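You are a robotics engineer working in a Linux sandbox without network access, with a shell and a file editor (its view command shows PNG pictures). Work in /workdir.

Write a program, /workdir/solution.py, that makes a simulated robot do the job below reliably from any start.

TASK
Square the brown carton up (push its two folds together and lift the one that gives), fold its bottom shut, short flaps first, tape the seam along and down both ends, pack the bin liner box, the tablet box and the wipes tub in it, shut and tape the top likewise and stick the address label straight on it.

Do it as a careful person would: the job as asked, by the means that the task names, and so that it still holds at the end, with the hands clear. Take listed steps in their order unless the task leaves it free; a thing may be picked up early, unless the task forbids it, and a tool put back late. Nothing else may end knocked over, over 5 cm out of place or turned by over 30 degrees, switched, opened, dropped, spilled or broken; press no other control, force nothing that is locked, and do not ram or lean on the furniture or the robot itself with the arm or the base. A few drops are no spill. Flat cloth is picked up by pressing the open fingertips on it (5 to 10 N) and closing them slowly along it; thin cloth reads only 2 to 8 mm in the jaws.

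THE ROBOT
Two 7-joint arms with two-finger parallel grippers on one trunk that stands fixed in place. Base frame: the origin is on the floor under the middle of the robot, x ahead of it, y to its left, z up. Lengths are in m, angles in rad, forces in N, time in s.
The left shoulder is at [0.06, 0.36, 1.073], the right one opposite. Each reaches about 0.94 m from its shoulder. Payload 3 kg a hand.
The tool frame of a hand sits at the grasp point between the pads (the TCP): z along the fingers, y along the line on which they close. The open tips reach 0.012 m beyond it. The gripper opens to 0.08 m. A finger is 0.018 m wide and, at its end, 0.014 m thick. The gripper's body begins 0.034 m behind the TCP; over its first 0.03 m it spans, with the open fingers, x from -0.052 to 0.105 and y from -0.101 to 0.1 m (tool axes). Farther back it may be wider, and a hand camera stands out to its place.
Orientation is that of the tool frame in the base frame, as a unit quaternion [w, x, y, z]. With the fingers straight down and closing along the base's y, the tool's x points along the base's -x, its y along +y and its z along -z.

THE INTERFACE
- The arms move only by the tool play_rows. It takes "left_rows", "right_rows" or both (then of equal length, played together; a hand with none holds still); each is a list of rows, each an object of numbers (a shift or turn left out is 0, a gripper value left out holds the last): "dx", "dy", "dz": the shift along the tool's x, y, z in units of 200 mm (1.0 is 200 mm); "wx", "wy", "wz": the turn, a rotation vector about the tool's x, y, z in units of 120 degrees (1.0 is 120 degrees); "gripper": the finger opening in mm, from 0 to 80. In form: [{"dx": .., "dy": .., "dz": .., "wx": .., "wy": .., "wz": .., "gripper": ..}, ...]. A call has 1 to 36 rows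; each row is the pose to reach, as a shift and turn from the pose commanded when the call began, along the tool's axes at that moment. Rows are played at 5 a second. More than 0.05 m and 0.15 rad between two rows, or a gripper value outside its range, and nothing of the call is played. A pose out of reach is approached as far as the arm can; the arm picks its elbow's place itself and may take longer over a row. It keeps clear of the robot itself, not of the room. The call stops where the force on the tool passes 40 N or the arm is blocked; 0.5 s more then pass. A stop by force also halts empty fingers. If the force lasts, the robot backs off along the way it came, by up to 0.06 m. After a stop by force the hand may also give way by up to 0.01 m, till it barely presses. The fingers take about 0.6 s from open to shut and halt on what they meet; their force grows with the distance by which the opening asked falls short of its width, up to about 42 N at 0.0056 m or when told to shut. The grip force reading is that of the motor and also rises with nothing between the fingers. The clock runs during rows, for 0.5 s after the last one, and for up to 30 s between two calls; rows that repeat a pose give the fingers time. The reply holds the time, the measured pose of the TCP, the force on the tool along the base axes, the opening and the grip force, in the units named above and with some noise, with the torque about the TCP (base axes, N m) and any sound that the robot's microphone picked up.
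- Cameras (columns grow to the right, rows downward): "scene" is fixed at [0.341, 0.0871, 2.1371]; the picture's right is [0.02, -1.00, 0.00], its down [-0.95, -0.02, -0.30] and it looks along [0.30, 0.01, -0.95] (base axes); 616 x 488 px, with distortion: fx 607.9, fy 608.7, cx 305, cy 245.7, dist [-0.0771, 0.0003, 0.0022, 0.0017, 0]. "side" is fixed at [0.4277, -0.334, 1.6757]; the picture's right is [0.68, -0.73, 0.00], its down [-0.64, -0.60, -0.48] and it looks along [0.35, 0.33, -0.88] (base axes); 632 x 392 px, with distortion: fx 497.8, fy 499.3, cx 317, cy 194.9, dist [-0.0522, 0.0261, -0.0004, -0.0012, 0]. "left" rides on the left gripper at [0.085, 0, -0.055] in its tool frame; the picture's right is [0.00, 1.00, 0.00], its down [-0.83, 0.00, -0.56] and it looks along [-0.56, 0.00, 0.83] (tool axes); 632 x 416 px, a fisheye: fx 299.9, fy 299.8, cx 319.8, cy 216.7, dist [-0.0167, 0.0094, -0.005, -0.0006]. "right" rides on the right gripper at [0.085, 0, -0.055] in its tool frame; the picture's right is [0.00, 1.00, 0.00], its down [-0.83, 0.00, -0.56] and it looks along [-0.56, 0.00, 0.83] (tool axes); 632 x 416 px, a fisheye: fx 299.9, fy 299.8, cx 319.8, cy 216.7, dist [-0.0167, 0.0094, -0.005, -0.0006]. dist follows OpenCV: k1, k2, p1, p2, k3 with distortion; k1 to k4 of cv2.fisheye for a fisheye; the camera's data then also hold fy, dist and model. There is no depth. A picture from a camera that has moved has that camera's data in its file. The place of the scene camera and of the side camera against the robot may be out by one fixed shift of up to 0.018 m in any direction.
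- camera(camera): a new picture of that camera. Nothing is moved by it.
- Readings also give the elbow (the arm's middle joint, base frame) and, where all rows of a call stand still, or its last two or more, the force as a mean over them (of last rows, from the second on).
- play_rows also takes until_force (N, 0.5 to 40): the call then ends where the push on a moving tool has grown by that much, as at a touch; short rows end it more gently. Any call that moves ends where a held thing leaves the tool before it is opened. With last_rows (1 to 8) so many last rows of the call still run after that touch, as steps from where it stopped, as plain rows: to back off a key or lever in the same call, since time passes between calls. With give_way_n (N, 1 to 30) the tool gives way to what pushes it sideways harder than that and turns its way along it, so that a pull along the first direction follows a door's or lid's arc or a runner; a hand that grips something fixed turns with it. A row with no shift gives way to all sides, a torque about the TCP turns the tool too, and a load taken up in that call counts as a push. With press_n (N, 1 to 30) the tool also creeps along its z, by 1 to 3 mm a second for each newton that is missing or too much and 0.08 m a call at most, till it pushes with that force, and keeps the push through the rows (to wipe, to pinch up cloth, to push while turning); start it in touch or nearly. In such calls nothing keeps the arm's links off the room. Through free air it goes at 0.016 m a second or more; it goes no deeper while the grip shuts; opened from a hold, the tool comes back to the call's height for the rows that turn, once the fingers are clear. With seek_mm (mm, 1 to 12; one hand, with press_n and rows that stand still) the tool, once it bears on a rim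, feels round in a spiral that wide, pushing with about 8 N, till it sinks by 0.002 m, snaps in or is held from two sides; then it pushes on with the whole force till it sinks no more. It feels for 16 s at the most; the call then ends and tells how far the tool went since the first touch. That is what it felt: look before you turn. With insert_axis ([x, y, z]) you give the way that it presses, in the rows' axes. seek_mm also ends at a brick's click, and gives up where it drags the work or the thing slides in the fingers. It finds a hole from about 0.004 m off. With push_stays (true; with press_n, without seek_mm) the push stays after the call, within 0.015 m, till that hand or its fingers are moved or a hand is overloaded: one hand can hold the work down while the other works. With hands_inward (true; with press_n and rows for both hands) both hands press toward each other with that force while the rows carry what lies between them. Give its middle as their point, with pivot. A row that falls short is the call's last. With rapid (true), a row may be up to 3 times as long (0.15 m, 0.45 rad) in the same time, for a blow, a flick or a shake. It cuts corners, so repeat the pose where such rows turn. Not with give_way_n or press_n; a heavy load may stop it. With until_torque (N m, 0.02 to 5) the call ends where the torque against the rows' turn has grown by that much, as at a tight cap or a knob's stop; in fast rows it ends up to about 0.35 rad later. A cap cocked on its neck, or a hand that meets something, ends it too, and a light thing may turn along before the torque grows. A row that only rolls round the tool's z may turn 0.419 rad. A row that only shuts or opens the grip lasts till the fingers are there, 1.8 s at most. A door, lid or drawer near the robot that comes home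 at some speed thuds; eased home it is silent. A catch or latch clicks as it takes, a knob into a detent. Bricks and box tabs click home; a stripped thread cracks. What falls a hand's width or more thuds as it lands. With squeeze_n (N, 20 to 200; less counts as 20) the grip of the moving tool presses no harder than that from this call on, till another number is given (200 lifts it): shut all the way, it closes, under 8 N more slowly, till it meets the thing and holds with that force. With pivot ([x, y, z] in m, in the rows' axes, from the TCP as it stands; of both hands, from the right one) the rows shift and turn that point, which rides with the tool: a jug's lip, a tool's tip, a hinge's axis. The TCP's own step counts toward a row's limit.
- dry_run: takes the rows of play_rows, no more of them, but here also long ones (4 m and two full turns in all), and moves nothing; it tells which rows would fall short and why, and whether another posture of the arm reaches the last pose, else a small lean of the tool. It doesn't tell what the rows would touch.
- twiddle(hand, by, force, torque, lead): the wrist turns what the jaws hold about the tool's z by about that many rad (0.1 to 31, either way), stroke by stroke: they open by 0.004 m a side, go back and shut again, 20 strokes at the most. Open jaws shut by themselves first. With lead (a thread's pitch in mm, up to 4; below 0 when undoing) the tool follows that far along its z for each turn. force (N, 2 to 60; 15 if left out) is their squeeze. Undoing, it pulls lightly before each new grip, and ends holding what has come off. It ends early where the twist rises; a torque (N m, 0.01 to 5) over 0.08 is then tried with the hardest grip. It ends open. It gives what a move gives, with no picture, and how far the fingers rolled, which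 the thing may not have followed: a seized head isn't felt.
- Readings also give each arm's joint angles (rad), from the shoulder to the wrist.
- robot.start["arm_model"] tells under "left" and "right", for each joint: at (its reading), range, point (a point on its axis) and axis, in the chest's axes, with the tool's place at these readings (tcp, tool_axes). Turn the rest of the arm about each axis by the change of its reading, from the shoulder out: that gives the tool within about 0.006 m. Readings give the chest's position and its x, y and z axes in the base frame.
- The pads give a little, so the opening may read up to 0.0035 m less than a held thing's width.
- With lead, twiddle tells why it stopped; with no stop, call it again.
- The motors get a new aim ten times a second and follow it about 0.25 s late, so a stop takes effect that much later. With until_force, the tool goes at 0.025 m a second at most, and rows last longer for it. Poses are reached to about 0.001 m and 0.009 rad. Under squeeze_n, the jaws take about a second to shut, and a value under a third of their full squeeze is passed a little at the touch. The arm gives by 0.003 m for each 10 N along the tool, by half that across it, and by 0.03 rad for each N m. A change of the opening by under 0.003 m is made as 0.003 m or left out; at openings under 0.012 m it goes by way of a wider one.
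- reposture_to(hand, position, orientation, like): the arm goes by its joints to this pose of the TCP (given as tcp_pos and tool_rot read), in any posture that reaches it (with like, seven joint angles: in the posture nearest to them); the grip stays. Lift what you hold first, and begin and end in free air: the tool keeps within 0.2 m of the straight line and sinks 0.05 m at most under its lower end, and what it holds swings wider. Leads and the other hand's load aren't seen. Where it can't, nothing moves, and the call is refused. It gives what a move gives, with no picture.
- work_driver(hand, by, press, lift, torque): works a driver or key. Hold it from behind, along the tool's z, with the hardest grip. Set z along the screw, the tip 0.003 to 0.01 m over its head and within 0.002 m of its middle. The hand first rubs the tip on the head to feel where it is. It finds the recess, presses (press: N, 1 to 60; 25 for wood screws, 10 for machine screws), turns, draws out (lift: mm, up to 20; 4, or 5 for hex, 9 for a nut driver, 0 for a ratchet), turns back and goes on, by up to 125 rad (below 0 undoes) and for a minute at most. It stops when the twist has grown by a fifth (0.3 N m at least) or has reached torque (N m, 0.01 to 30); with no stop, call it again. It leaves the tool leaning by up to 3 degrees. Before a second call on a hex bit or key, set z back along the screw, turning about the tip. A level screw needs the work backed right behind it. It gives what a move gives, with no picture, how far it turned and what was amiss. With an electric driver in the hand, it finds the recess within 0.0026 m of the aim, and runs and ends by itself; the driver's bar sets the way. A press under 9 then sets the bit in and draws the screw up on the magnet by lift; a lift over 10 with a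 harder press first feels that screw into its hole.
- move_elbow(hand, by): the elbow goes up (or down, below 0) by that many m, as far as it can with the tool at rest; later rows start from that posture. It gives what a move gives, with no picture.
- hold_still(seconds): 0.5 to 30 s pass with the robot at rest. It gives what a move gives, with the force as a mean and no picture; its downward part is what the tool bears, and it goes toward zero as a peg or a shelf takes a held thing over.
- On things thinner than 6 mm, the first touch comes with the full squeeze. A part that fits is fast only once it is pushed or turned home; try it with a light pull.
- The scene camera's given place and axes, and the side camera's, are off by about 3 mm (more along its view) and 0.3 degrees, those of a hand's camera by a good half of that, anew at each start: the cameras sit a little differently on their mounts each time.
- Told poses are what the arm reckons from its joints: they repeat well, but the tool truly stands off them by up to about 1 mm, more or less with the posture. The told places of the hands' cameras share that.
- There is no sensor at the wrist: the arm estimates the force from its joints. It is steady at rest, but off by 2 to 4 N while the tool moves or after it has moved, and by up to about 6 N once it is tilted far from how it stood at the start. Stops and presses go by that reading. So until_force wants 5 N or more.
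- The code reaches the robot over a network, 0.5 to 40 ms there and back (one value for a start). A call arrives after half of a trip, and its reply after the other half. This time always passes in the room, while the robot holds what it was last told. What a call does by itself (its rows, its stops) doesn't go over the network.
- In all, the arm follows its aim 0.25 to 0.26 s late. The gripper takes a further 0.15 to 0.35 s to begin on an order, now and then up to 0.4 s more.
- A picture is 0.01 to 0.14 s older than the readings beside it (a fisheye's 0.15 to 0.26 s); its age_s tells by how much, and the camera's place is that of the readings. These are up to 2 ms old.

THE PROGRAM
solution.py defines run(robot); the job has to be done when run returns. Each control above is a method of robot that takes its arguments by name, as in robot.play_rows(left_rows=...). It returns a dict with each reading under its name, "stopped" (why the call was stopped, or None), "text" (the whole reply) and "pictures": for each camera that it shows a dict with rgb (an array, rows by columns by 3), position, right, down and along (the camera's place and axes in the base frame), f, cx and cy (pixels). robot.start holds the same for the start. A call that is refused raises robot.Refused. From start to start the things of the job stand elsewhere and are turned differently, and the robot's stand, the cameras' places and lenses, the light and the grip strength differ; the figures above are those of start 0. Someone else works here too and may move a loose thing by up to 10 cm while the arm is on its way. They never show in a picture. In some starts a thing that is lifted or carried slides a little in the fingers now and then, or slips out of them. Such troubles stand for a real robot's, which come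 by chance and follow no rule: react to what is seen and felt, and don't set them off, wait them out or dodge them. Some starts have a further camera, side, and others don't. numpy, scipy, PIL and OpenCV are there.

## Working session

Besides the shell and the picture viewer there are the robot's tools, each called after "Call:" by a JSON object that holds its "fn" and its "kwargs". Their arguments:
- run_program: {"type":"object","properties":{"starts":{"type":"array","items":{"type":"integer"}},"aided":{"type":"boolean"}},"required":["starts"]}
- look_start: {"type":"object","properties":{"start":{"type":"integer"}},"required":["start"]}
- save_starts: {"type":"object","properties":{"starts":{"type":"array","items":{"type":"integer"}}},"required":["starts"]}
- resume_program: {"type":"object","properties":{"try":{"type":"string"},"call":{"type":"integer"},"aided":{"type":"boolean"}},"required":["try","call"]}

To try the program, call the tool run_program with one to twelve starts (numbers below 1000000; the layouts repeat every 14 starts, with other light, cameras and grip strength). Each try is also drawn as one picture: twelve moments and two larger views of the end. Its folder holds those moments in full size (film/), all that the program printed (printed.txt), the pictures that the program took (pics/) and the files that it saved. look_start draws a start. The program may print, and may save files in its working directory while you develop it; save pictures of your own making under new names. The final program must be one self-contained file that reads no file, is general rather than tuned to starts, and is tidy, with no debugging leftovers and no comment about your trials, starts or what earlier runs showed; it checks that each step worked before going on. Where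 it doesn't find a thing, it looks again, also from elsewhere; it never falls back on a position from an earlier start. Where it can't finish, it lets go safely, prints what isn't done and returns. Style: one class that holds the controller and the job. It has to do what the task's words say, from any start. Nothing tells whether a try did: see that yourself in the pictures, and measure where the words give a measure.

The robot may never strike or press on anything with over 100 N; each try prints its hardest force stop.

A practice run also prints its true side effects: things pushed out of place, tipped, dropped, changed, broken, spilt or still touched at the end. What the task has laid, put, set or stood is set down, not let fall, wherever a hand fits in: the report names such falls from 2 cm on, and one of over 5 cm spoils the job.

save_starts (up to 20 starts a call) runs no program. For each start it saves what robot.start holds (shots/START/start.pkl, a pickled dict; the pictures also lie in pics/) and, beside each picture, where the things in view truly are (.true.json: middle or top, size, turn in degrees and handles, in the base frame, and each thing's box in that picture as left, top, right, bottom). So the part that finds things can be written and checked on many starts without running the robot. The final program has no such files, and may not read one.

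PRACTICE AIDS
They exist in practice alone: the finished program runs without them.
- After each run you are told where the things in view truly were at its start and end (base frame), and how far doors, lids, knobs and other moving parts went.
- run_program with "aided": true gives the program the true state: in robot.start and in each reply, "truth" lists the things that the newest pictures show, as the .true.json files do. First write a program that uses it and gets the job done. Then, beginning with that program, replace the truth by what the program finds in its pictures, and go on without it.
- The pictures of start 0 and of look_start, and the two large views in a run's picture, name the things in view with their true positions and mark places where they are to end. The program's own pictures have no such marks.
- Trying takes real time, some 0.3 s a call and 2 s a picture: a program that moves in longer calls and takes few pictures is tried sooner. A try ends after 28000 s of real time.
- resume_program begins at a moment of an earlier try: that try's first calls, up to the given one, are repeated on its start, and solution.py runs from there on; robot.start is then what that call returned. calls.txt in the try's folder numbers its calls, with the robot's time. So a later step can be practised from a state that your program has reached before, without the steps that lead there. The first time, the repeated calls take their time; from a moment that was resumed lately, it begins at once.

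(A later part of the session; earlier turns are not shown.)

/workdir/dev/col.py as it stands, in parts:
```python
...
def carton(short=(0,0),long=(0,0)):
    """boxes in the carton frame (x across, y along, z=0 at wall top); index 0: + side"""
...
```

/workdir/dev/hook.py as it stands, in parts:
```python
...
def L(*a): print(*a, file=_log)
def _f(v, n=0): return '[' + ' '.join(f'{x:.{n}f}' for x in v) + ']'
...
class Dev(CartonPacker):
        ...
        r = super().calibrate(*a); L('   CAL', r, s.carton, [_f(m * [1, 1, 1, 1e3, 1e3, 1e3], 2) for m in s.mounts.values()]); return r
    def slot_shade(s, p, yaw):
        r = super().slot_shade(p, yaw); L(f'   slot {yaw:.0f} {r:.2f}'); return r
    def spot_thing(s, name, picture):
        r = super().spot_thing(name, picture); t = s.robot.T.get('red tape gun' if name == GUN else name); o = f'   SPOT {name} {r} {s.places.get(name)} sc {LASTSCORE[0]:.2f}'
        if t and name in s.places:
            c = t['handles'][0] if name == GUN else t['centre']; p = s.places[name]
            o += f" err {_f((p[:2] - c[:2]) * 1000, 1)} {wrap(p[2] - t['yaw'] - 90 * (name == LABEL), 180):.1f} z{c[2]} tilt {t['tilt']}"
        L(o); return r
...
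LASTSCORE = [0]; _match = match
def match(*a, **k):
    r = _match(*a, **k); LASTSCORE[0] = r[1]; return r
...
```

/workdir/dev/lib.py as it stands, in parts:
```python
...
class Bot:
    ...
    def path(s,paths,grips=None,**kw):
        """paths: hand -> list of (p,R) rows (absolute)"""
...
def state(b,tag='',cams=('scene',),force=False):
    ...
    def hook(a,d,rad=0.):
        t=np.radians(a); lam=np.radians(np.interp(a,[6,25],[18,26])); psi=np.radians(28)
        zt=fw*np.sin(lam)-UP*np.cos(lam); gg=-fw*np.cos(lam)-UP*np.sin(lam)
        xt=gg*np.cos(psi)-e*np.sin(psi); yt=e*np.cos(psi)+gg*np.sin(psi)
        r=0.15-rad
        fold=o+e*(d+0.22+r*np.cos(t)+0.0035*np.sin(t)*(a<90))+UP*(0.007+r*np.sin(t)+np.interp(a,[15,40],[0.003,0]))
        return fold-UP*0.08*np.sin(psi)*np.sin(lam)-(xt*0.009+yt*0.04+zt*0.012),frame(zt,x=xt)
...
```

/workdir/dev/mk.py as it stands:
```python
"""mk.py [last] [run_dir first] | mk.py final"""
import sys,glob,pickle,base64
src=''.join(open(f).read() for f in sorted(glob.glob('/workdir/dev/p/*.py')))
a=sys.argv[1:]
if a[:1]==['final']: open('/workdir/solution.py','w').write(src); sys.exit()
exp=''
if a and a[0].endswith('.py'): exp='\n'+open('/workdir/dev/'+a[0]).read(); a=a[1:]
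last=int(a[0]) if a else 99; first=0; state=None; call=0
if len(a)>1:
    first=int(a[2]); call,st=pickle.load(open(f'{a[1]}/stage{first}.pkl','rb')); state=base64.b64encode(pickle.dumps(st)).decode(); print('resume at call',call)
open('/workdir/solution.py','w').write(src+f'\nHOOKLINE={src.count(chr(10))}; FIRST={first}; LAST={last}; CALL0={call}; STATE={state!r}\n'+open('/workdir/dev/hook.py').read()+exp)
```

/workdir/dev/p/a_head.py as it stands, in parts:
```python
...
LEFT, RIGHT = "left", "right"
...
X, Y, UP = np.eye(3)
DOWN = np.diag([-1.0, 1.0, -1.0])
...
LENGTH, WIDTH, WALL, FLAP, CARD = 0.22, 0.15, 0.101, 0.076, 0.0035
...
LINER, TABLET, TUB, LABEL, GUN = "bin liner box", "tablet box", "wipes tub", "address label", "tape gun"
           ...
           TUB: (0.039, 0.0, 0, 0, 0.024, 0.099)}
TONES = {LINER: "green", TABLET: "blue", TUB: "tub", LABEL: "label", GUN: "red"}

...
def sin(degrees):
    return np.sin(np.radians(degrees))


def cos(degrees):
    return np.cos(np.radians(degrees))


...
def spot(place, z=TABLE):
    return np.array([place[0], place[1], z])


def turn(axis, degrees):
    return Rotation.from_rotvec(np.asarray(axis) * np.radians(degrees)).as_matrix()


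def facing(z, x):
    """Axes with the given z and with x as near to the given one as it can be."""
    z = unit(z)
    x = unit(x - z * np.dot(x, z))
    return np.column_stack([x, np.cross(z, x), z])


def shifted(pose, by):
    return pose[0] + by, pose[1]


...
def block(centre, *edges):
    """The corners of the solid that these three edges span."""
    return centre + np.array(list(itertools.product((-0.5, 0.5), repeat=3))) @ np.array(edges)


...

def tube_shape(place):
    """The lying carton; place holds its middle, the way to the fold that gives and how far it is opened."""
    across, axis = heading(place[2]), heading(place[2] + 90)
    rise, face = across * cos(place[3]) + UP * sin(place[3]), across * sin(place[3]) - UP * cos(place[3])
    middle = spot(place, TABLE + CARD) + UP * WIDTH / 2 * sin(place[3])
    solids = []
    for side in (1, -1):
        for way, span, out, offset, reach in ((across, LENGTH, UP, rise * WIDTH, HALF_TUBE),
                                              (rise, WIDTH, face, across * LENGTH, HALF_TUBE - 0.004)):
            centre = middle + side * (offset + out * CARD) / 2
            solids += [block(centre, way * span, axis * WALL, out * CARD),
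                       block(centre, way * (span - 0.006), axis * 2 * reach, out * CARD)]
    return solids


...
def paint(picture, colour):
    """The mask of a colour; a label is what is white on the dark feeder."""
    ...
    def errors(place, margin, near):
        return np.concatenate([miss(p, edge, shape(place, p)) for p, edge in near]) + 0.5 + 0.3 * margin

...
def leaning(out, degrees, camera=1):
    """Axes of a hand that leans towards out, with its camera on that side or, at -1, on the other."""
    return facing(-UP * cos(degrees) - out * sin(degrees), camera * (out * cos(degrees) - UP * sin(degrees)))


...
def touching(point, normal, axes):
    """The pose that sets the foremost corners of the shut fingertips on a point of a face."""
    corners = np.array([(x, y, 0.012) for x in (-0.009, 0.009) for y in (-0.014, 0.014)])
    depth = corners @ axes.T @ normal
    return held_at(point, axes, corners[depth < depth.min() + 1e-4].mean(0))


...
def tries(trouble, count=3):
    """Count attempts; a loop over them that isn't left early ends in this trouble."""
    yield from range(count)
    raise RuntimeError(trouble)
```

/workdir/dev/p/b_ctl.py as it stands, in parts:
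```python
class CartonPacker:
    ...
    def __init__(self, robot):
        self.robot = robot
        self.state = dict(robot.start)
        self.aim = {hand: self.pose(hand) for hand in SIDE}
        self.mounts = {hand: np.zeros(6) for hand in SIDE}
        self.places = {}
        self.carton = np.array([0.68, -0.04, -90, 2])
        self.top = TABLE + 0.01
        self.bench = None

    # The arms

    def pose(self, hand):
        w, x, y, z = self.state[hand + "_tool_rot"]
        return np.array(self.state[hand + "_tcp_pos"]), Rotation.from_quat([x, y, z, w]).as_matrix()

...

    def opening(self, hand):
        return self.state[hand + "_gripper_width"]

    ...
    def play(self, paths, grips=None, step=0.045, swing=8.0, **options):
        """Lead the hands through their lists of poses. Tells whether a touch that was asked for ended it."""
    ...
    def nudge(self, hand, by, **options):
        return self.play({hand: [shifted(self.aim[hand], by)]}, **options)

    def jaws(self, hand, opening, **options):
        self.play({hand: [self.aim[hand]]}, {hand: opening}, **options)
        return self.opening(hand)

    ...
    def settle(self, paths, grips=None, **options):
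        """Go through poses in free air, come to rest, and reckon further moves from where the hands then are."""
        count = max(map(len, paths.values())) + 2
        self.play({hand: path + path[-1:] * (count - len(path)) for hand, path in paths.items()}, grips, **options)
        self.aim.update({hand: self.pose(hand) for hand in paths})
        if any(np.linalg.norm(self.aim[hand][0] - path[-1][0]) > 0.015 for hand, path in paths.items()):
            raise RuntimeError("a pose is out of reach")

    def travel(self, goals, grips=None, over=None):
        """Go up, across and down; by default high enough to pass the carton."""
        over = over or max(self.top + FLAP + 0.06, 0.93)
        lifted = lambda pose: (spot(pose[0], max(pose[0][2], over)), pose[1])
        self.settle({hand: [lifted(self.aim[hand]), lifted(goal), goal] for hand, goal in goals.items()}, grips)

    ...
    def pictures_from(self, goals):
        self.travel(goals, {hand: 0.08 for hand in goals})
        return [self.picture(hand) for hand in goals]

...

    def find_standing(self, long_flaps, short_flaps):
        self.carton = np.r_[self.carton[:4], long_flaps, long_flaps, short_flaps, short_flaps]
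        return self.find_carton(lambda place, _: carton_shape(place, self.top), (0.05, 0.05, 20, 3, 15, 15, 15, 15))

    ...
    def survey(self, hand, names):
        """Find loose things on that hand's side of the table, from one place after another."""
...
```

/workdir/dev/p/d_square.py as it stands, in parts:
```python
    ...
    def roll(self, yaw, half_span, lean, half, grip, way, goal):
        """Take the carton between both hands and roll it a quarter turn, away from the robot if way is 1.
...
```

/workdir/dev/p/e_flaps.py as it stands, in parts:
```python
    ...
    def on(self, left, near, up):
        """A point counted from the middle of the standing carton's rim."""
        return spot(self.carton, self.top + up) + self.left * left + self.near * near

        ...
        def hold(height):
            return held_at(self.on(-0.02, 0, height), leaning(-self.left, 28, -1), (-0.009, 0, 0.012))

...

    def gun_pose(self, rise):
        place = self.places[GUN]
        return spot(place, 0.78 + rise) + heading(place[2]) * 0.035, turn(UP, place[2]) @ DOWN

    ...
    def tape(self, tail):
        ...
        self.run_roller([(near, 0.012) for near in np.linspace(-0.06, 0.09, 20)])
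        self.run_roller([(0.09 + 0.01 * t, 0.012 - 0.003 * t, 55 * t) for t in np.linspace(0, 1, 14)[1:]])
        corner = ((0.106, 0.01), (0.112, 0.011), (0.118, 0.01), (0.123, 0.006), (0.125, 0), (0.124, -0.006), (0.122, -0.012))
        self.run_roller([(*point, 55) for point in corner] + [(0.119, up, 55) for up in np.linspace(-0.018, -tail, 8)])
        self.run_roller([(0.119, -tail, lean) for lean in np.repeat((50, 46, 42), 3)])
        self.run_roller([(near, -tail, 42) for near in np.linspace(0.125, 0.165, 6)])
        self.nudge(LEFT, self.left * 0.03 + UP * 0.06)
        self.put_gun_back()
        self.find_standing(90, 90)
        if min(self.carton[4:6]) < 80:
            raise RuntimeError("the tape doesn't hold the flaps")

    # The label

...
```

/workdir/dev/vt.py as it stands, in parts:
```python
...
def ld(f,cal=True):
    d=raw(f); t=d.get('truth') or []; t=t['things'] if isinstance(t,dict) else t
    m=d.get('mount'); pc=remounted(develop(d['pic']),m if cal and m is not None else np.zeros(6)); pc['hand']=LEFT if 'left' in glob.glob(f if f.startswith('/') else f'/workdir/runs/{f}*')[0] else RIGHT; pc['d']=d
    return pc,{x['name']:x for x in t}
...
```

View /workdir/dev/v.png

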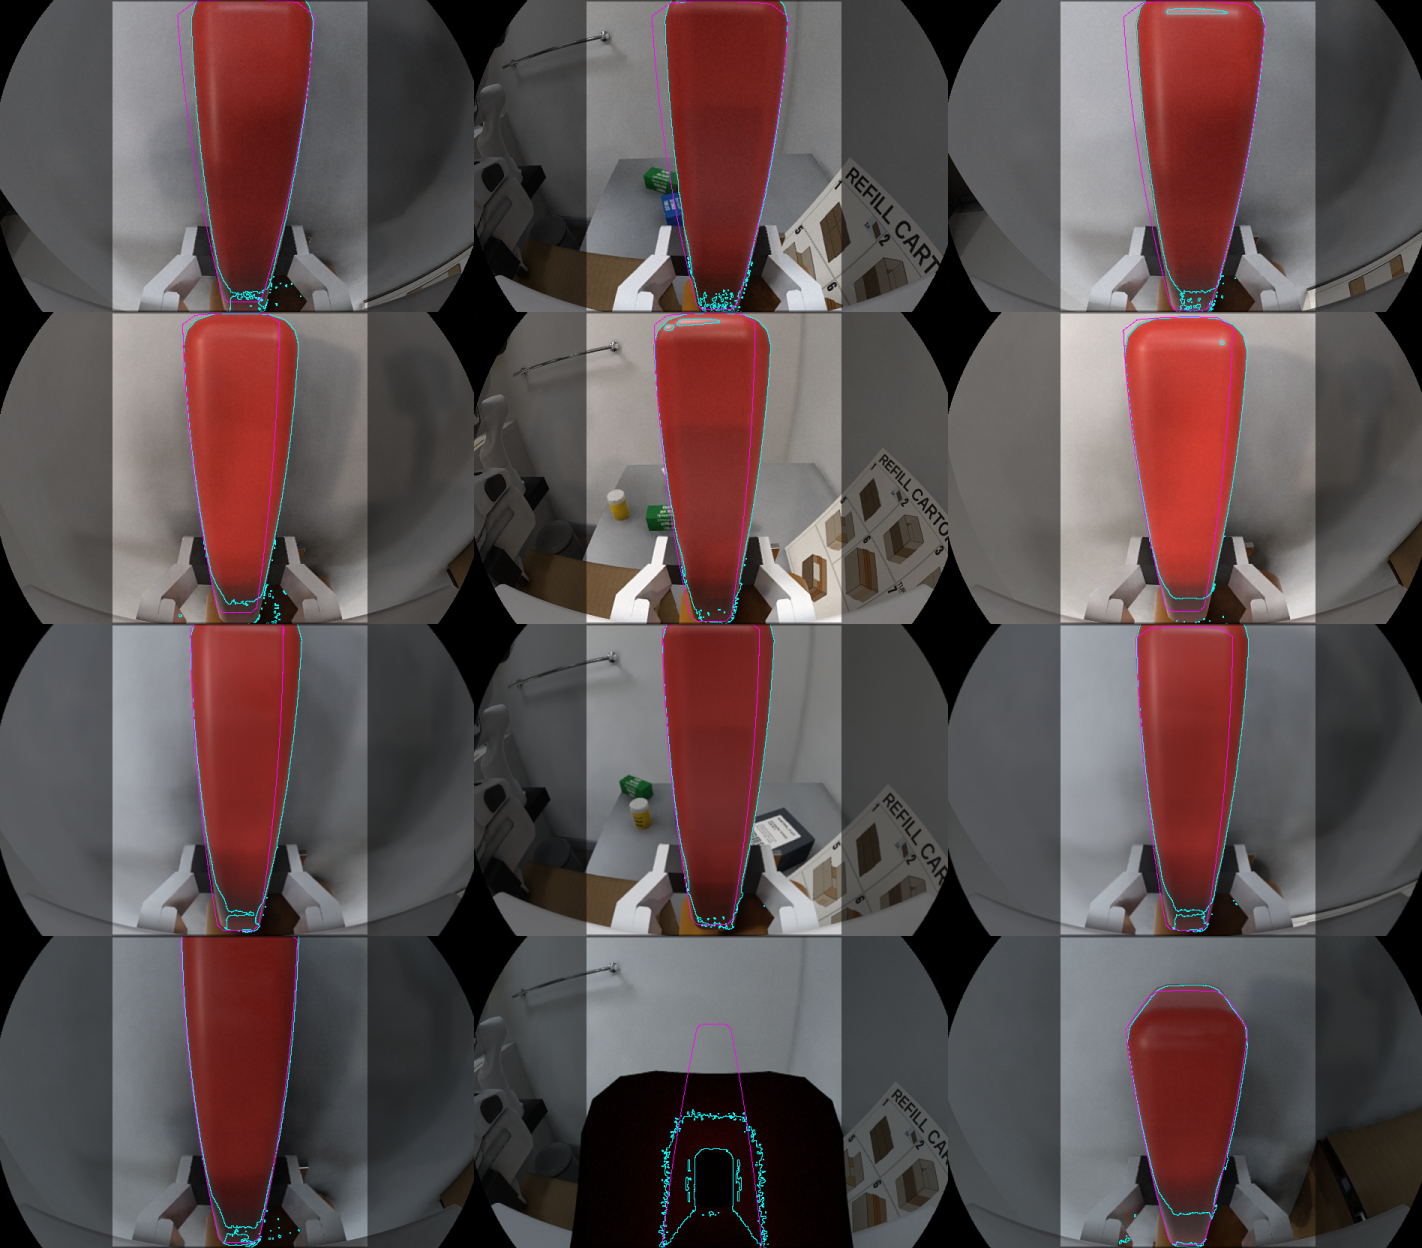

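```bash
cd /workdir/dev; cat > a.py <<'E'
from vt import *
import re
def handle_shape(hold, pose):
    axes = pose[1] @ DOWN @ turn(Y, -hold[2]) @ turn(UP, hold[4])
    middle = pose[0] + axes @ (0.005 - hold[0], hold[3], -hold[1])
    return [np.vstack([block(middle, *(axes * size).T) for size in ((0.126, 0.022, 0.024), (0.126, 0.016, 0.03), (0.13, 0.016, 0.024))])]
ims=[]
for s in (28,33,30,35,41):
    log=open(f'/workdir/runs/046_start{s}/log.txt').read()
    ns=re.findall(r'^(\d+) pic right (?:take_gun:958|tape:992|put_gun_back)',log,re.M)
    for n in ns:
        pc,T=ld(f'046_start{s}/c{int(n):03d}'); raw0,_=ld(f'046_start{s}/c{int(n):03d}',False)
        C=np.array([[0,1,0],[-.829,0,-.559],[-.559,0,.829]])
        R=raw0['axes'].T@C; u,_,vt_=np.linalg.svd(R); R=u@vt_; p=raw0['position']-R@(0.085,0,-0.055)
        pc['free'][300:]=False
        mask=paint(pc,'red')
        t=time.time(); hold,sc=match([pc],[mask],lambda h,_:handle_shape(h,(p,R)),[(0.035,0.001,0,0,0),(0.035,0.001,12,0,0)],np.array([0.01,0.003,6,0.003,1]))
        print(s,n,hold*[1e3,1e3,1,1e3,1],round(sc,2),round(time.time()-t,2))
E
python3 a.py
```

```text
28 100 [35.      2.0784 -0.0065  0.2561  0.0722] 1.0 0.02
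28 105 [35.      0.9741  0.0733 -0.077  -0.017 ] 0.06 0.03
28 120 [35.      1.5091 -4.743   0.5293  0.3325] 0.58 0.03
33 113 [35.      1.9692 -0.1301  0.4827 -0.1612] 1.0 0.02
33 118 [35.     -1.9979  2.9907  0.1194 -0.068 ] 0.12 0.03
33 133 [35.      2.3525 -5.2931  0.449  -0.4038] 0.61 0.03
30 108 [35.      3.1655 -0.9592  0.8395 -0.2205] 0.97 0.02
30 113 [31.7277  2.1836 -0.5093  0.7358 -0.3036] 0.99 0.02
30 128 [35.      3.1874 -2.4855  0.8837 -0.1817] 0.94 0.02
35 116 [32.8524  2.4978 -0.3185  1.4989 -0.4748] 0.93 0.03
35 121 [32.8726  2.6628 -0.9161  1.2342 -0.3029] 0.93 0.03
35 136 [32.0945  2.5591 -2.3949  1.5169 -0.0657] 0.92 0.03
41 135 [35.      3.7168 -0.6392  1.3518 -0.2966] 0.99 0.02
41 140 [35.      3.6076 -0.5631  1.0433 -0.3004] 0.99 0.02
41 155 [35.      3.8411 -0.9781  1.3556 -0.11  ] 0.98 0.02
```

```bash
cd /workdir/dev; python3 - <<'E'
p='/workdir/dev/p/a_head.py'; s=open(p).read()
s=s.replace('''TONES = {''','''# The tape gun in its own axes (ahead, left, up, from the handle's middle), and how the hand takes it.
ROLLER, GUN_HOLD = np.array([0.235, -0.034, 0.001]), np.array([0.058, 0.001, 0.0])
TONES = {''')
s=s.replace('''def tube_shape(place):''','''def handle_shape(hold, pose):
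    """The gun's handle in a hand; hold is where the hand is along and above it, its pitch, and two sideways errors."""
    axes = pose[1] @ DOWN @ turn(Y, -hold[2]) @ turn(UP, hold[4])
    middle = pose[0] + axes @ (0.005 - hold[0], hold[3], -hold[1])
    sizes = ((0.124, 0.022, 0.021), (0.124, 0.016, 0.029), (0.13, 0.016, 0.021))
    return [np.vstack([block(middle, *(axes * size).T) for size in sizes])]


def tube_shape(place):''')
open(p,'w').write(s)
p='/workdir/dev/p/b_ctl.py'; s=open(p).read()
s=s.replace('''        self.bench = None
''','''        self.bench = None
        self.hold = GUN_HOLD
''')
s=s.replace('''    def opening(self, hand):''','''    def torque(self, hand):
        return np.array(self.state[hand + "_ft_torque"])

    def opening(self, hand):''')
open(p,'w').write(s)
p='/workdir/dev/p/e_flaps.py'; s=open(p).read()
a=s.index("    def gun_pose(self, rise):"); b=s.index("    # The label")
s=s[:a]+'''    def holding_gun(self, origin, axes):
        """The pose of the right hand that has the gun there."""
        return origin + axes @ (self.hold[0], 0, self.hold[1]), axes @ turn(Y, self.hold[2]) @ DOWN

    def gun_pose(self, rise):
        return self.holding_gun(spot(self.places[GUN], 0.779 + rise), turn(UP, self.places[GUN][2]))

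    def roller_pose(self, near, up, lean=0.0):
        """The pose that has the gun's roller there, with the handle leaning towards the robot."""
        axes = turn(self.left, -lean) @ np.column_stack([-UP, -self.near, -self.left])
        return self.holding_gun(self.on(0, near, up) - axes @ ROLLER, axes)

    def check_hold(self):
        """See how the gun has shifted in the jaws. Tells whether it can be worked with."""
        picture = self.picture(RIGHT)
        picture["free"][300:] = False
        guesses = [np.r_[self.hold + change, 0, 0] for change in ((0, 0, 0), (0, 0, -10), (-0.04, 0, -5))]
        hold, score = match([picture], [paint(picture, "red")], lambda hold, _: handle_shape(hold, self.pose(RIGHT)),
                            guesses, np.array([0.01, 0.003, 6, 0.003, 1]))
        if score > 0.8:
            self.hold = hold[:3]
        return score > 0.8

    def take_gun(self):
        for _ in tries("the tape gun can't be picked up", 5):
            place, self.hold = self.places[GUN], GUN_HOLD
            picture, = self.pictures_from({RIGHT: self.gun_pose(0.14)})
            if not self.spot_thing(GUN, picture):
                self.survey(RIGHT, [GUN])
            elif np.linalg.norm((self.places[GUN] - place) * (1, 1, 0.001)) < 0.02:
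                self.settle({RIGHT: [self.gun_pose(0.06)]}, {RIGHT: 0.036}, step=0.03)
                blocked = self.play({RIGHT: [self.gun_pose(0)]}, step=0.01, until_force=9)
                if not blocked and abs(self.jaws(RIGHT, 0) - 0.022) < 0.003:
                    self.check_hold()
                    self.nudge(RIGHT, UP * 0.03, step=0.006)
                    self.nudge(RIGHT, UP * 0.22, step=0.03)
                    self.check_hold()
                    return
                self.jaws(RIGHT, 0.036)

    def put_gun_back(self):
        position, axes = self.aim[RIGHT]
        self.settle({RIGHT: [(position - self.left * 0.1 + UP * 0.03, axes), (np.array([0.58, -0.33, 1.15]), axes),
                             self.gun_pose(0.28), self.gun_pose(0.1)]}, step=0.035)
        self.check_hold()
        self.play({RIGHT: [self.gun_pose(0.015)]}, step=0.015)
        self.play({RIGHT: [self.gun_pose(-0.01)]}, step=0.004, until_force=7)
        self.jaws(RIGHT, 0.036)
        self.nudge(RIGHT, UP * 0.1)

    def run_roller(self, stages):
        """Lead the roller through these places. Gives what was heard."""
        self.play({RIGHT: [self.roller_pose(*stage) for stage in stages]})
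        return self.state["text"].partition("heard:")[2].partition("\\n")[0]

    def start_strip(self, tail):
        """Press the tape's end on the far wall and roll up it. Tells whether the tape came off the roll."""
        rest, near = self.torque(RIGHT), -0.122
        self.run_roller([(-0.134, -tail), (-0.128, -tail), (-0.124, -tail)])
        while near < -0.108:
            self.run_roller([(near, -tail)] * 3)
            push = (rest - self.torque(RIGHT)) @ self.left / (ROLLER[0] - self.hold[0])
            if push > 5.7:
                break
            near += np.clip((6.5 - push) * 0.0012, 0.001, 0.004)
        self.carton[:2] += self.near[:2] * (near + 0.117)
        return "rip" in self.run_roller([(-0.117, up) for up in np.linspace(0.005 - tail, -0.011, 8)]
                                        + [(-0.118, -0.005), (-0.119, 0.002), (-0.119, 0.009), (-0.117, 0.015), (-0.112, 0.018), (-0.104, 0.018)])

    def tape(self, tail):
        """Hold the flaps shut and run the gun up the far end, along the seam and down the near end."""
        def straddle(height):
            return self.on(0, 0.078, height + 0.012), facing(-UP, self.near)

        self.hold = GUN_HOLD
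        self.travel({LEFT: straddle(0.06), RIGHT: self.gun_pose(0.2)}, {LEFT: 0.036})
        self.play({LEFT: [straddle(-0.003)]}, step=0.01)
        self.take_gun()
        start = self.roller_pose(-0.14, 0.1 - tail)
        self.settle({RIGHT: [(np.array([0.68, -0.36, 1.12]), self.aim[RIGHT][1]), (np.array([0.72, -0.3, 1.18]), start[1]), start]}, step=0.035)
        if not self.check_hold():
            raise RuntimeError("the tape gun has slipped")
        self.settle({RIGHT: [self.roller_pose(-0.14, up - tail) for up in (0.08, 0)]}, step=0.02)
        if not self.start_strip(tail):
            raise RuntimeError("the tape doesn't take")
        self.run_roller([(-0.102, 0.014), (-0.102, 0.012)] + [(near, 0.012) for near in np.linspace(-0.098, -0.065, 8)])
        anchor = touching(self.on(0.052, 0.02, CARD / 2), UP, leaning(self.left, 45))
        self.nudge(LEFT, UP * 0.03)
        self.settle({LEFT: [shifted(anchor, (self.left + UP) * 0.06), shifted(anchor, UP * 0.01)]}, {LEFT: 0})
        self.play({LEFT: [shifted(anchor, -UP * 0.006)]}, step=0.005)
        self.run_roller([(near, 0.012) for near in np.linspace(-0.06, 0.09, 20)])
        self.run_roller([(0.09 + 0.01 * t, 0.012 - 0.003 * t, 55 * t) for t in np.linspace(0, 1, 14)[1:]])
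        corner = ((0.106, 0.01), (0.112, 0.011), (0.118, 0.01), (0.123, 0.006), (0.125, 0), (0.124, -0.006), (0.122, -0.012))
        self.run_roller([(*point, 55) for point in corner] + [(0.119, up, 55) for up in np.linspace(-0.018, -tail, 8)])
        self.run_roller([(0.119, -tail, lean) for lean in np.repeat((50, 46, 42), 3)])
        self.run_roller([(near, -tail, 42) for near in np.linspace(0.125, 0.165, 6)])
        self.nudge(LEFT, self.left * 0.03 + UP * 0.06)
        self.put_gun_back()
        self.check_tape()

    def check_tape(self):
        self.find_standing(90, 90, 0.1)
        self.pictures_from({RIGHT: (self.on(-0.03, 0.03, 0.1) + self.near * 0.12, turn(UP, self.carton[2]) @ DOWN), LEFT: shifted(self.aim[LEFT], Y * 0.15)})
        self.pictures_from({RIGHT: (self.on(-0.05, -0.12, 0.1), turn(UP, self.carton[2] + 160) @ DOWN)})

'''+s[b:]
s=s.replace("self.find_standing(90, 90)","self.find_standing(90, 90, 0.1)")
open(p,'w').write(s)
p='/workdir/dev/p/b_ctl.py'; s=open(p).read()
s=s.replace('''    def find_standing(self, long_flaps, short_flaps):''','''    def find_standing(self, long_flaps, short_flaps, doubt=15):''').replace("(0.05, 0.05, 20, 3, 15, 15, 15, 15))","(0.05, 0.05, 20, 3) + (doubt,) * 4)")
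open(p,'w').write(s)
p='/workdir/dev/hook.py'; s=open(p).read()
s=s.replace("    def slot_shade(s","    def check_hold(s):\n        r = super().check_hold(); L('   HOLD', r, _f(s.hold * [1e3, 1e3, 1], 1), f'sc {LASTSCORE[0]:.2f}'); return r\n    def slot_shade(s")
open(p,'w').write(s)
E
cat fake.py | head -70; python3 - <<'E'
import sys; sys.path.insert(0,'/workdir/dev')
from vt import *
left=Y; near=-X
for lean in (0,55):
    x, y = UP * cos(lean) + near * sin(lean), UP * sin(lean) - near * cos(lean)
    old=np.column_stack([x,y,np.cross(x,y)])
    new=turn(left,-lean)@np.column_stack([-UP,-near,-left])@DOWN
    print(np.abs(old-new).max())
E
```

```text
"""dry logic test: ideal robot, truth-free; finds crashes and unreachable poses"""
exec(open('/workdir/dev/vt.py').read())
import kin
class Fake:
    class Refused(Exception): pass
    def __init__(s):
        s.start=pickle.load(open('/workdir/shots/0/start.pkl','rb')); s.st={k:v for k,v in s.start.items() if k!='pictures'}; s.t=0; s.worst=(0,)
    def play_rows(s,**kw):
        for h in SIDE:
            if h+'_rows' not in kw: continue
            p=np.array(s.st[h+'_tcp_pos']); R=kin.qmat(s.st[h+'_tool_rot']); pp,RR=p,R
            for r in kw[h+'_rows']:
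                p1=p+R@[r['dx'],r['dy'],r['dz']]*0.2; R1=R@Rotation.from_rotvec(np.array([r['wx'],r['wy'],r['wz']])*120,degrees=True).as_matrix()
                assert np.linalg.norm(p1-pp)<0.05 and Rotation.from_matrix(RR.T@R1).magnitude()<0.15,(p1-pp,Rotation.from_matrix(RR.T@R1).magnitude())
                pp,RR=p1,R1; s.worst=max(s.worst,(round(stretch(h,(p1,R1)),3),h,tuple(p1.round(3))))
            s.st[h+'_tcp_pos']=p1; s.st[h+'_tool_rot']=kin.mquat(R1); n=len(kw[h+'_rows'])
        s.t+=n*0.2+0.5
        return {**s.st,'stopped':None,'text':''}
    def hold_still(s,seconds): s.t+=seconds; return {}
class J(CartonPacker):
    k=0
    def picture(s,h): return None
    def spot_thing(s,n,p): return True
    def match_carton(s,*a): return s.carton.astype(float),1
    def force(s,h):
        s.k+=1; return np.array([0,SIDE[h]*s.k*5.,0])*s.sg
    def jaws(s,h,o,**k):
        super().jaws(h,o,**k); import inspect; f=inspect.stack()[1]; return f.frame.f_locals.get('width',0.022)
    def drag_to_bench(s):
        try: super().drag_to_bench()
        except RuntimeError: s.carton=np.array([BENCH_X-0.005,s.bench,np.sign(s.carton[2])*90,2])
def layout(n):
    T={}
    for f in glob.glob(f'/workdir/shots/{n}/pics/*.true.json'):
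        for t in json.load(open(f))['things']: T[t['name']]=t
    return T
if __name__=='__main__':
  for n in map(int,sys.argv[1:]):
    T=layout(n); r=Fake(); j=J(r); j.places={k:np.array([*T[k]['centre'][:2],wrap(T[k]['yaw']+90*(k==LABEL),180)]) for k in SIZES}; j.places[GUN]=np.array([0.66,-0.419,10])
    c=T.get('brown carton',dict(centre=[0.7,0.025],yaw=-90)); j.carton=np.r_[(spot(c['centre'])+heading(c['yaw'])*0.075)[:2],c['yaw'],2]; o=f'{n}'; t0=time.time()
    P=j.pick; moved=[]
    def pick(name,grips):
        g=P(name,grips); moved.append((name[:3],g)); return g
    j.pick=pick
    for name,step in j.steps()[1:]:
        r.worst=(0,); j.sg=1 if 'squar' not in name else 1
        try: step()
        except RuntimeError as e: o+=f'\n  {name}: {e}'
        if r.worst[0]>0.70: o+=f'\n  {name} {r.worst[0]} {r.worst[1]} {[float(v) for v in r.worst[2]]}'
    print(o,f'\n  bench {j.bench:.3f} t {r.t:.0f} cpu {time.time()-t0:.0f}',moved)
0.0
1.1102230246251565e-16
```

```bash
cd /workdir; python3 dev/mk.py; python3 -c "import ast;ast.parse(open('solution.py').read())"
```

```text
(no output)
```

Call:
{"fn": "run_program", "kwargs": {"starts": [28,33,31,30], "aided": true}}

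```text
start 28: the program ran to its end; ended at 786 s after 325 calls; force stops 0; side effects: none; picture: runs/047_start28/film.png
truly, at the start (base frame, m): brown carton middle [0.74, 0.025, 0.752], turned -90.0 degrees; bin liner box middle [0.708, 0.396, 0.772], turned 97.0 degrees; brown carton inside top [0.695, 0.025, 0.828], turned -90.0 degrees; tablet box middle [0.768, 0.261, 0.775], turned -127.0 degrees; wipes tub middle [0.607, 0.333, 0.785], turned 42.0 degrees; address label middle [0.875, 0.31, 0.825], turned -90.0 degrees; brown carton back bottom flap middle [0.651, -0.125, 0.761], turned to 0.0 degrees (shut 90.0, open 0.0); brown carton back wall middle [0.74, -0.125, 0.761], turned to 178.0 degrees (shut 90.0, open 0.0); brown carton back top flap middle [0.829, -0.125, 0.761], turned to 0.0 degrees (shut 90.0, open 0.0); red tape gun middle [0.749, -0.386, 0.779], turned 10.0 degrees; brown carton front bottom flap middle [0.651, 0.025, 0.752], turned to 0.0 degrees (shut 90.0, open 0.0); brown carton left bottom flap middle [0.655, 0.06, 0.758], turned to 0.0 degrees (shut 90.0, open 0.0); brown carton left wall middle [0.74, 0.06, 0.758], turned to 2.0 degrees (shut 90.0, open 0.0); brown carton front top flap middle [0.829, 0.025, 0.752], turned to 0.0 degrees (shut 90.0, open 0.0); brown carton left top flap middle [0.825, 0.06, 0.758], turned to 0.0 degrees (shut 90.0, open 0.0)
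truly, at the end (base frame, m): brown carton middle [0.661, -0.138, 0.802], turned -178.0 degrees; bin liner box middle [0.608, -0.076, 0.78], turned 89.0 degrees; brown carton inside top [0.658, -0.062, 0.758], turned -178.0 degrees; tablet box middle [0.669, -0.088, 0.78], turned 92.0 degrees; wipes tub middle [0.658, -0.018, 0.789], turned 165.0 degrees; address label middle [0.659, -0.025, 0.855], turned -88.0 degrees; brown carton front top flap middle [0.659, -0.1, 0.853], turned to 90.2 degrees (shut 90.0, open 0.0); brown carton back top flap middle [0.65, -0.023, 0.853], turned to 90.2 degrees (shut 90.0, open 0.0); brown carton back wall middle [0.649, 0.015, 0.802], turned to 92.5 degrees (shut 90.0, open 0.0); brown carton right top flap middle [0.581, -0.063, 0.849], turned to 89.9 degrees (shut 90.0, open 0.0); brown carton left top flap middle [0.729, -0.06, 0.849], turned to 89.9 degrees (shut 90.0, open 0.0); brown carton right wall middle [0.543, -0.066, 0.802], turned to 87.5 degrees (shut 90.0, open 0.0); brown carton left wall middle [0.767, -0.057, 0.802], turned to 87.5 degrees (shut 90.0, open 0.0); brown carton front bottom flap middle [0.659, -0.1, 0.752], turned to 90.0 degrees (shut 90.0, open 0.0); brown carton back bottom flap middle [0.65, -0.023, 0.752], turned to 90.0 degrees (shut 90.0, open 0.0); red tape gun middle [0.752, -0.383, 0.779], turned 11.0 degrees
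truly, parts that move: brown carton back bottom flap turns from 90 (shut) to 0 (open) degrees: 0 at the start, -74.9 to 90.3 on the way, 90 at the end; brown carton back wall turns from 90 (shut) to 0 (open) degrees: 178 at the start, 45.1 to 178 on the way, 92.5 at the end; brown carton back top flap turns from 90 (shut) to 0 (open) degrees: 0 at the start, -74.4 to 90.3 on the way, 90.2 at the end; brown carton front bottom flap turns from 90 (shut) to 0 (open) degrees: 0 at the start, -74.2 to 90.3 on the way, 90 at the end; brown carton left bottom flap turns from 90 (shut) to 0 (open) degrees: 0 at the start, 0 to 107.1 on the way, 89.7 at the end; brown carton left wall turns from 90 (shut) to 0 (open) degrees: 2 at the start, 2 to 134.9 on the way, 87.5 at the end; brown carton front top flap turns from 90 (shut) to 0 (open) degrees: 0 at the start, -74.9 to 90.3 on the way, 90.2 at the end; brown carton left top flap turns from 90 (shut) to 0 (open) degrees: 0 at the start, -1.1 to 106.3 on the way, 89.9 at the end
The carton is packed, taped and labelled.

start 33: the program ran to its end; ended at 77 s after 43 calls; force stops 1, the hardest at 40 N; side effects: parcel right is still touched; parcel left is still touched; picture: runs/047_start33/film.png
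truly, at the start (base frame, m): brown carton middle [0.705, 0.005, 0.752], turned -93.0 degrees; bin liner box middle [0.695, 0.293, 0.772], turned 153.0 degrees; brown carton inside top [0.661, 0.008, 0.828], turned -93.0 degrees; tablet box middle [0.928, 0.144, 0.775], turned 61.0 degrees; wipes tub middle [0.607, 0.204, 0.785], turned -92.0 degrees; address label middle [0.857, 0.331, 0.825], turned -60.0 degrees; brown carton back wall middle [0.697, -0.145, 0.761], turned to 178.0 degrees (shut 90.0, open 0.0); brown carton back bottom flap middle [0.608, -0.14, 0.761], turned to 0.0 degrees (shut 90.0, open 0.0); brown carton right wall middle [0.695, -0.18, 0.754], turned to 2.0 degrees (shut 90.0, open 0.0); brown carton right bottom flap middle [0.61, -0.175, 0.754], turned to -0.0 degrees (shut 90.0, open 0.0); brown carton back top flap middle [0.786, -0.15, 0.761], turned to 0.0 degrees (shut 90.0, open 0.0); brown carton right top flap middle [0.78, -0.184, 0.754], turned to -0.0 degrees (shut 90.0, open 0.0); brown carton left bottom flap middle [0.623, 0.045, 0.758], turned to 0.0 degrees (shut 90.0, open 0.0); brown carton front bottom flap middle [0.617, 0.01, 0.752], turned to 0.0 degrees (shut 90.0, open 0.0); brown carton left wall middle [0.707, 0.04, 0.758], turned to 2.0 degrees (shut 90.0, open 0.0); brown carton front top flap middle [0.794, 0.0, 0.752], turned to 0.0 degrees (shut 90.0, open 0.0)
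truly, at the end (base frame, m): brown carton middle [0.654, -0.002, 0.755], turned -91.0 degrees; bin liner box middle [0.695, 0.293, 0.772], turned 153.0 degrees; brown carton inside top [0.61, 0.0, 0.832], turned -91.0 degrees; tablet box middle [0.928, 0.144, 0.775], turned 61.0 degrees; wipes tub middle [0.601, 0.411, 0.785], turned -92.0 degrees; address label middle [0.857, 0.331, 0.825], turned -60.0 degrees; brown carton right wall middle [0.653, -0.177, 0.796], turned to 30.9 degrees (shut 90.0, open 0.0); brown carton left wall middle [0.655, 0.045, 0.797], turned to 30.9 degrees (shut 90.0, open 0.0); brown carton back wall middle [0.654, -0.129, 0.838], turned to 149.1 degrees (shut 90.0, open 0.0); brown carton right top flap middle [0.738, -0.177, 0.795], turned to -0.0 degrees (shut 90.0, open 0.0); brown carton back top flap middle [0.743, -0.13, 0.836], turned to 0.0 degrees (shut 90.0, open 0.0); brown carton left top flap middle [0.74, 0.045, 0.795], turned to 0.0 degrees (shut 90.0, open 0.0); brown carton left bottom flap middle [0.57, 0.046, 0.798], turned to 0.0 degrees (shut 90.0, open 0.0); brown carton right bottom flap middle [0.568, -0.176, 0.797], turned to -0.0 degrees (shut 90.0, open 0.0); brown carton back bottom flap middle [0.565, -0.128, 0.839], turned to 0.0 degrees (shut 90.0, open 0.0); brown carton front top flap middle [0.743, -0.003, 0.754], turned to 0.1 degrees (shut 90.0, open 0.0)
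truly, parts that move: brown carton back wall turns from 90 (shut) to 0 (open) degrees: 178 at the start, 149.1 to 178 on the way, 149.1 at the end; brown carton back bottom flap turns from 90 (shut) to 0 (open) degrees: 0 at the start, 0 to 0 on the way, 0 at the end; brown carton right wall turns from 90 (shut) to 0 (open) degrees: 2 at the start, 2 to 30.9 on the way, 30.9 at the end; brown carton right bottom flap turns from 90 (shut) to 0 (open) degrees: -0 at the start, -0 to -0 on the way, -0 at the end; brown carton back top flap turns from 90 (shut) to 0 (open) degrees: 0 at the start, 0 to 0 on the way, 0 at the end; brown carton right top flap turns from 90 (shut) to 0 (open) degrees: -0 at the start, -0 to -0 on the way, -0 at the end; brown carton left bottom flap turns from 90 (shut) to 0 (open) degrees: 0 at the start, 0 to 0 on the way, 0 at the end; brown carton front bottom flap turns from 90 (shut) to 0 (open) degrees: 0 at the start, 0 to 0.1 on the way, 0.1 at the end
Given up because the arm was stopped: stopped in row 15 (left hand): the force on the tool passed its limit at 40 N (the readings are from after the stop); the commanded pose is now the measured one. Not done: squaring the carton; standing it bottom up; opening the long bottom flaps; folding the short bottom flaps; folding the long bottom flaps; taping the bottom; turning the carton upright; opening the long top flaps; packing the goods; folding the short top flaps; folding the long top flaps; taping the top; sticking the label on

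start 31: the program ran to its end; ended at 307 s after 113 calls; force stops 0; side effects: none; picture: runs/047_start31/film.png
truly, at the start (base frame, m): brown carton middle [0.652, -0.002, 0.752], turned 74.0 degrees; bin liner box middle [0.676, 0.429, 0.772], turned -156.0 degrees; brown carton inside top [0.695, -0.014, 0.828], turned 74.0 degrees; tablet box middle [0.818, 0.35, 0.775], turned 46.0 degrees; wipes tub middle [0.628, 0.339, 0.785], turned -97.0 degrees; address label middle [0.928, 0.32, 0.825], turned -101.0 degrees; brown carton left wall middle [0.642, -0.036, 0.758], turned to 2.0 degrees (shut 90.0, open 0.0); brown carton left bottom flap middle [0.724, -0.059, 0.758], turned to 0.0 degrees (shut 90.0, open 0.0); brown carton left top flap middle [0.561, -0.012, 0.758], turned to 0.0 degrees (shut 90.0, open 0.0); brown carton front bottom flap middle [0.737, -0.027, 0.752], turned to 0.0 degrees (shut 90.0, open 0.0); brown carton front top flap middle [0.567, 0.022, 0.752], turned to 0.0 degrees (shut 90.0, open 0.0); brown carton back wall middle [0.693, 0.142, 0.761], turned to 178.0 degrees (shut 90.0, open 0.0); brown carton back bottom flap middle [0.779, 0.118, 0.761], turned to 0.0 degrees (shut 90.0, open 0.0); brown carton back top flap middle [0.608, 0.167, 0.761], turned to 0.0 degrees (shut 90.0, open 0.0); leaflet middle [1.006, -0.011, 0.883], turned -103.0 degrees; red tape gun middle [0.815, -0.422, 0.779], turned 33.0 degrees
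truly, at the end (base frame, m): brown carton middle [0.665, 0.021, 0.876], turned 179.0 degrees; bin liner box middle [0.676, 0.429, 0.772], turned -156.0 degrees; brown carton inside top [0.664, -0.055, 0.921], turned 179.0 degrees; tablet box middle [0.818, 0.35, 0.775], turned 46.0 degrees; wipes tub middle [0.628, 0.339, 0.785], turned -97.0 degrees; address label middle [0.928, 0.32, 0.825], turned -101.0 degrees; brown carton front bottom flap middle [0.664, -0.009, 0.95], turned to 52.9 degrees (shut 90.0, open 0.0); brown carton back bottom flap middle [0.658, -0.102, 0.95], turned to 52.3 degrees (shut 90.0, open 0.0); brown carton right bottom flap middle [0.587, -0.056, 0.924], turned to 88.7 degrees (shut 90.0, open 0.0); brown carton back wall middle [0.657, -0.132, 0.876], turned to 92.3 degrees (shut 90.0, open 0.0); brown carton left bottom flap middle [0.735, -0.055, 0.924], turned to 88.7 degrees (shut 90.0, open 0.0); brown carton right wall middle [0.549, -0.054, 0.876], turned to 87.7 degrees (shut 90.0, open 0.0); brown carton left wall middle [0.773, -0.057, 0.876], turned to 87.7 degrees (shut 90.0, open 0.0); brown carton front top flap middle [0.665, 0.02, 0.788], turned to 1.6 degrees (shut 90.0, open 0.0); brown carton back top flap middle [0.657, -0.132, 0.788], turned to 0.7 degrees (shut 90.0, open 0.0); brown carton right top flap middle [0.549, -0.054, 0.792], turned to -0.0 degrees (shut 90.0, open 0.0)
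truly, parts that move: brown carton left wall turns from 90 (shut) to 0 (open) degrees: 2 at the start, 2 to 134.5 on the way, 87.7 at the end; brown carton left bottom flap turns from 90 (shut) to 0 (open) degrees: 0 at the start, 0 to 108.9 on the way, 88.7 at the end; brown carton left top flap turns from 90 (shut) to 0 (open) degrees: 0 at the start, 0 to 0 on the way, -0 at the end; brown carton front bottom flap turns from 90 (shut) to 0 (open) degrees: 0 at the start, -74 to 90.3 on the way, 52.9 at the end; brown carton front top flap turns from 90 (shut) to 0 (open) degrees: 0 at the start, 0 to 7.4 on the way, 1.6 at the end; brown carton back wall turns from 90 (shut) to 0 (open) degrees: 178 at the start, 45.5 to 178 on the way, 92.3 at the end; brown carton back bottom flap turns from 90 (shut) to 0 (open) degrees: 0 at the start, -74.3 to 90.3 on the way, 52.3 at the end; brown carton back top flap turns from 90 (shut) to 0 (open) degrees: 0 at the start, 0 to 2.8 on the way, 0.7 at the end
Given up because the long flaps don't stay down. Not done: folding the long bottom flaps; taping the bottom; turning the carton upright; opening the long top flaps; packing the goods; folding the short top flaps; folding the long top flaps; taping the top; sticking the label on

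start 30: the program ran to its end; ended at 545 s after 233 calls; force stops 0; side effects: none; picture: runs/047_start30/film.png
truly, at the start (base frame, m): brown carton middle [0.668, -0.035, 0.752], turned -60.0 degrees; bin liner box middle [0.729, 0.339, 0.772], turned 157.0 degrees; brown carton inside top [0.629, -0.057, 0.828], turned -60.0 degrees; tablet box middle [0.764, 0.22, 0.775], turned -75.0 degrees; wipes tub middle [0.843, 0.211, 0.785], turned 99.0 degrees; address label middle [0.853, 0.32, 0.825], turned -87.0 degrees; brown carton front bottom flap middle [0.591, -0.079, 0.752], turned to 0.0 degrees (shut 90.0, open 0.0); brown carton back bottom flap middle [0.665, -0.209, 0.761], turned to 0.0 degrees (shut 90.0, open 0.0); brown carton left bottom flap middle [0.577, -0.047, 0.758], turned to 0.0 degrees (shut 90.0, open 0.0); brown carton right bottom flap middle [0.686, -0.238, 0.754], turned to -0.0 degrees (shut 90.0, open 0.0); brown carton back wall middle [0.742, -0.165, 0.761], turned to 178.0 degrees (shut 90.0, open 0.0); brown carton left wall middle [0.65, -0.004, 0.758], turned to 2.0 degrees (shut 90.0, open 0.0); brown carton right wall middle [0.76, -0.195, 0.754], turned to 2.0 degrees (shut 90.0, open 0.0); brown carton left top flap middle [0.724, 0.038, 0.758], turned to 0.0 degrees (shut 90.0, open 0.0); brown carton front top flap middle [0.745, 0.009, 0.752], turned to 0.0 degrees (shut 90.0, open 0.0); brown carton back top flap middle [0.82, -0.121, 0.761], turned to 0.0 degrees (shut 90.0, open 0.0)
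truly, at the end (base frame, m): brown carton middle [0.661, -0.158, 0.802], turned 179.0 degrees; bin liner box middle [0.611, -0.097, 0.78], turned -91.0 degrees; brown carton inside top [0.662, -0.082, 0.758], turned 179.0 degrees; tablet box middle [0.762, 0.221, 0.775], turned -75.0 degrees; wipes tub middle [0.843, 0.211, 0.785], turned 99.0 degrees; address label middle [0.853, 0.32, 0.825], turned -87.0 degrees; label feeder middle [0.879, 0.321, 0.787], turned -87.0 degrees; brown carton back top flap middle [0.658, 0.021, 0.881], turned to -42.8 degrees (shut 90.0, open 0.0); brown carton back wall middle [0.658, -0.005, 0.802], turned to 91.9 degrees (shut 90.0, open 0.0); brown carton front top flap middle [0.661, -0.184, 0.881], turned to -42.7 degrees (shut 90.0, open 0.0); brown carton left top flap middle [0.771, -0.082, 0.887], turned to 1.2 degrees (shut 90.0, open 0.0); brown carton back bottom flap middle [0.657, -0.043, 0.752], turned to 90.1 degrees (shut 90.0, open 0.0); brown carton left wall middle [0.771, -0.082, 0.802], turned to 88.1 degrees (shut 90.0, open 0.0); brown carton left bottom flap middle [0.733, -0.083, 0.756], turned to 89.9 degrees (shut 90.0, open 0.0); red tape gun middle [0.802, -0.48, 0.779], turned -12.0 degrees; brown carton right bottom flap middle [0.586, -0.08, 0.756], turned to 89.8 degrees (shut 90.0, open 0.0)
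truly, parts that move: brown carton front bottom flap turns from 90 (shut) to 0 (open) degrees: 0 at the start, -74.2 to 90.3 on the way, 90.2 at the end; brown carton back bottom flap turns from 90 (shut) to 0 (open) degrees: 0 at the start, -74.6 to 90.3 on the way, 90.1 at the end; brown carton left bottom flap turns from 90 (shut) to 0 (open) degrees: 0 at the start, 0 to 107.7 on the way, 89.9 at the end; brown carton right bottom flap turns from 90 (shut) to 0 (open) degrees: -0 at the start, -0 to 107.7 on the way, 89.8 at the end; brown carton back wall turns from 90 (shut) to 0 (open) degrees: 178 at the start, 45.9 to 178 on the way, 91.9 at the end; brown carton left wall turns from 90 (shut) to 0 (open) degrees: 2 at the start, 2 to 134.1 on the way, 88.1 at the end; brown carton right wall turns from 90 (shut) to 0 (open) degrees: 2 at the start, 2 to 134.1 on the way, 88.1 at the end; brown carton left top flap turns from 90 (shut) to 0 (open) degrees: 0 at the start, 0 to 1.2 on the way, 1.2 at the end
Given up because the tablet box can't be taken as the carton needs it. Not done: packing the goods; folding the short top flaps; folding the long top flaps; taping the top; sticking the label on
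```

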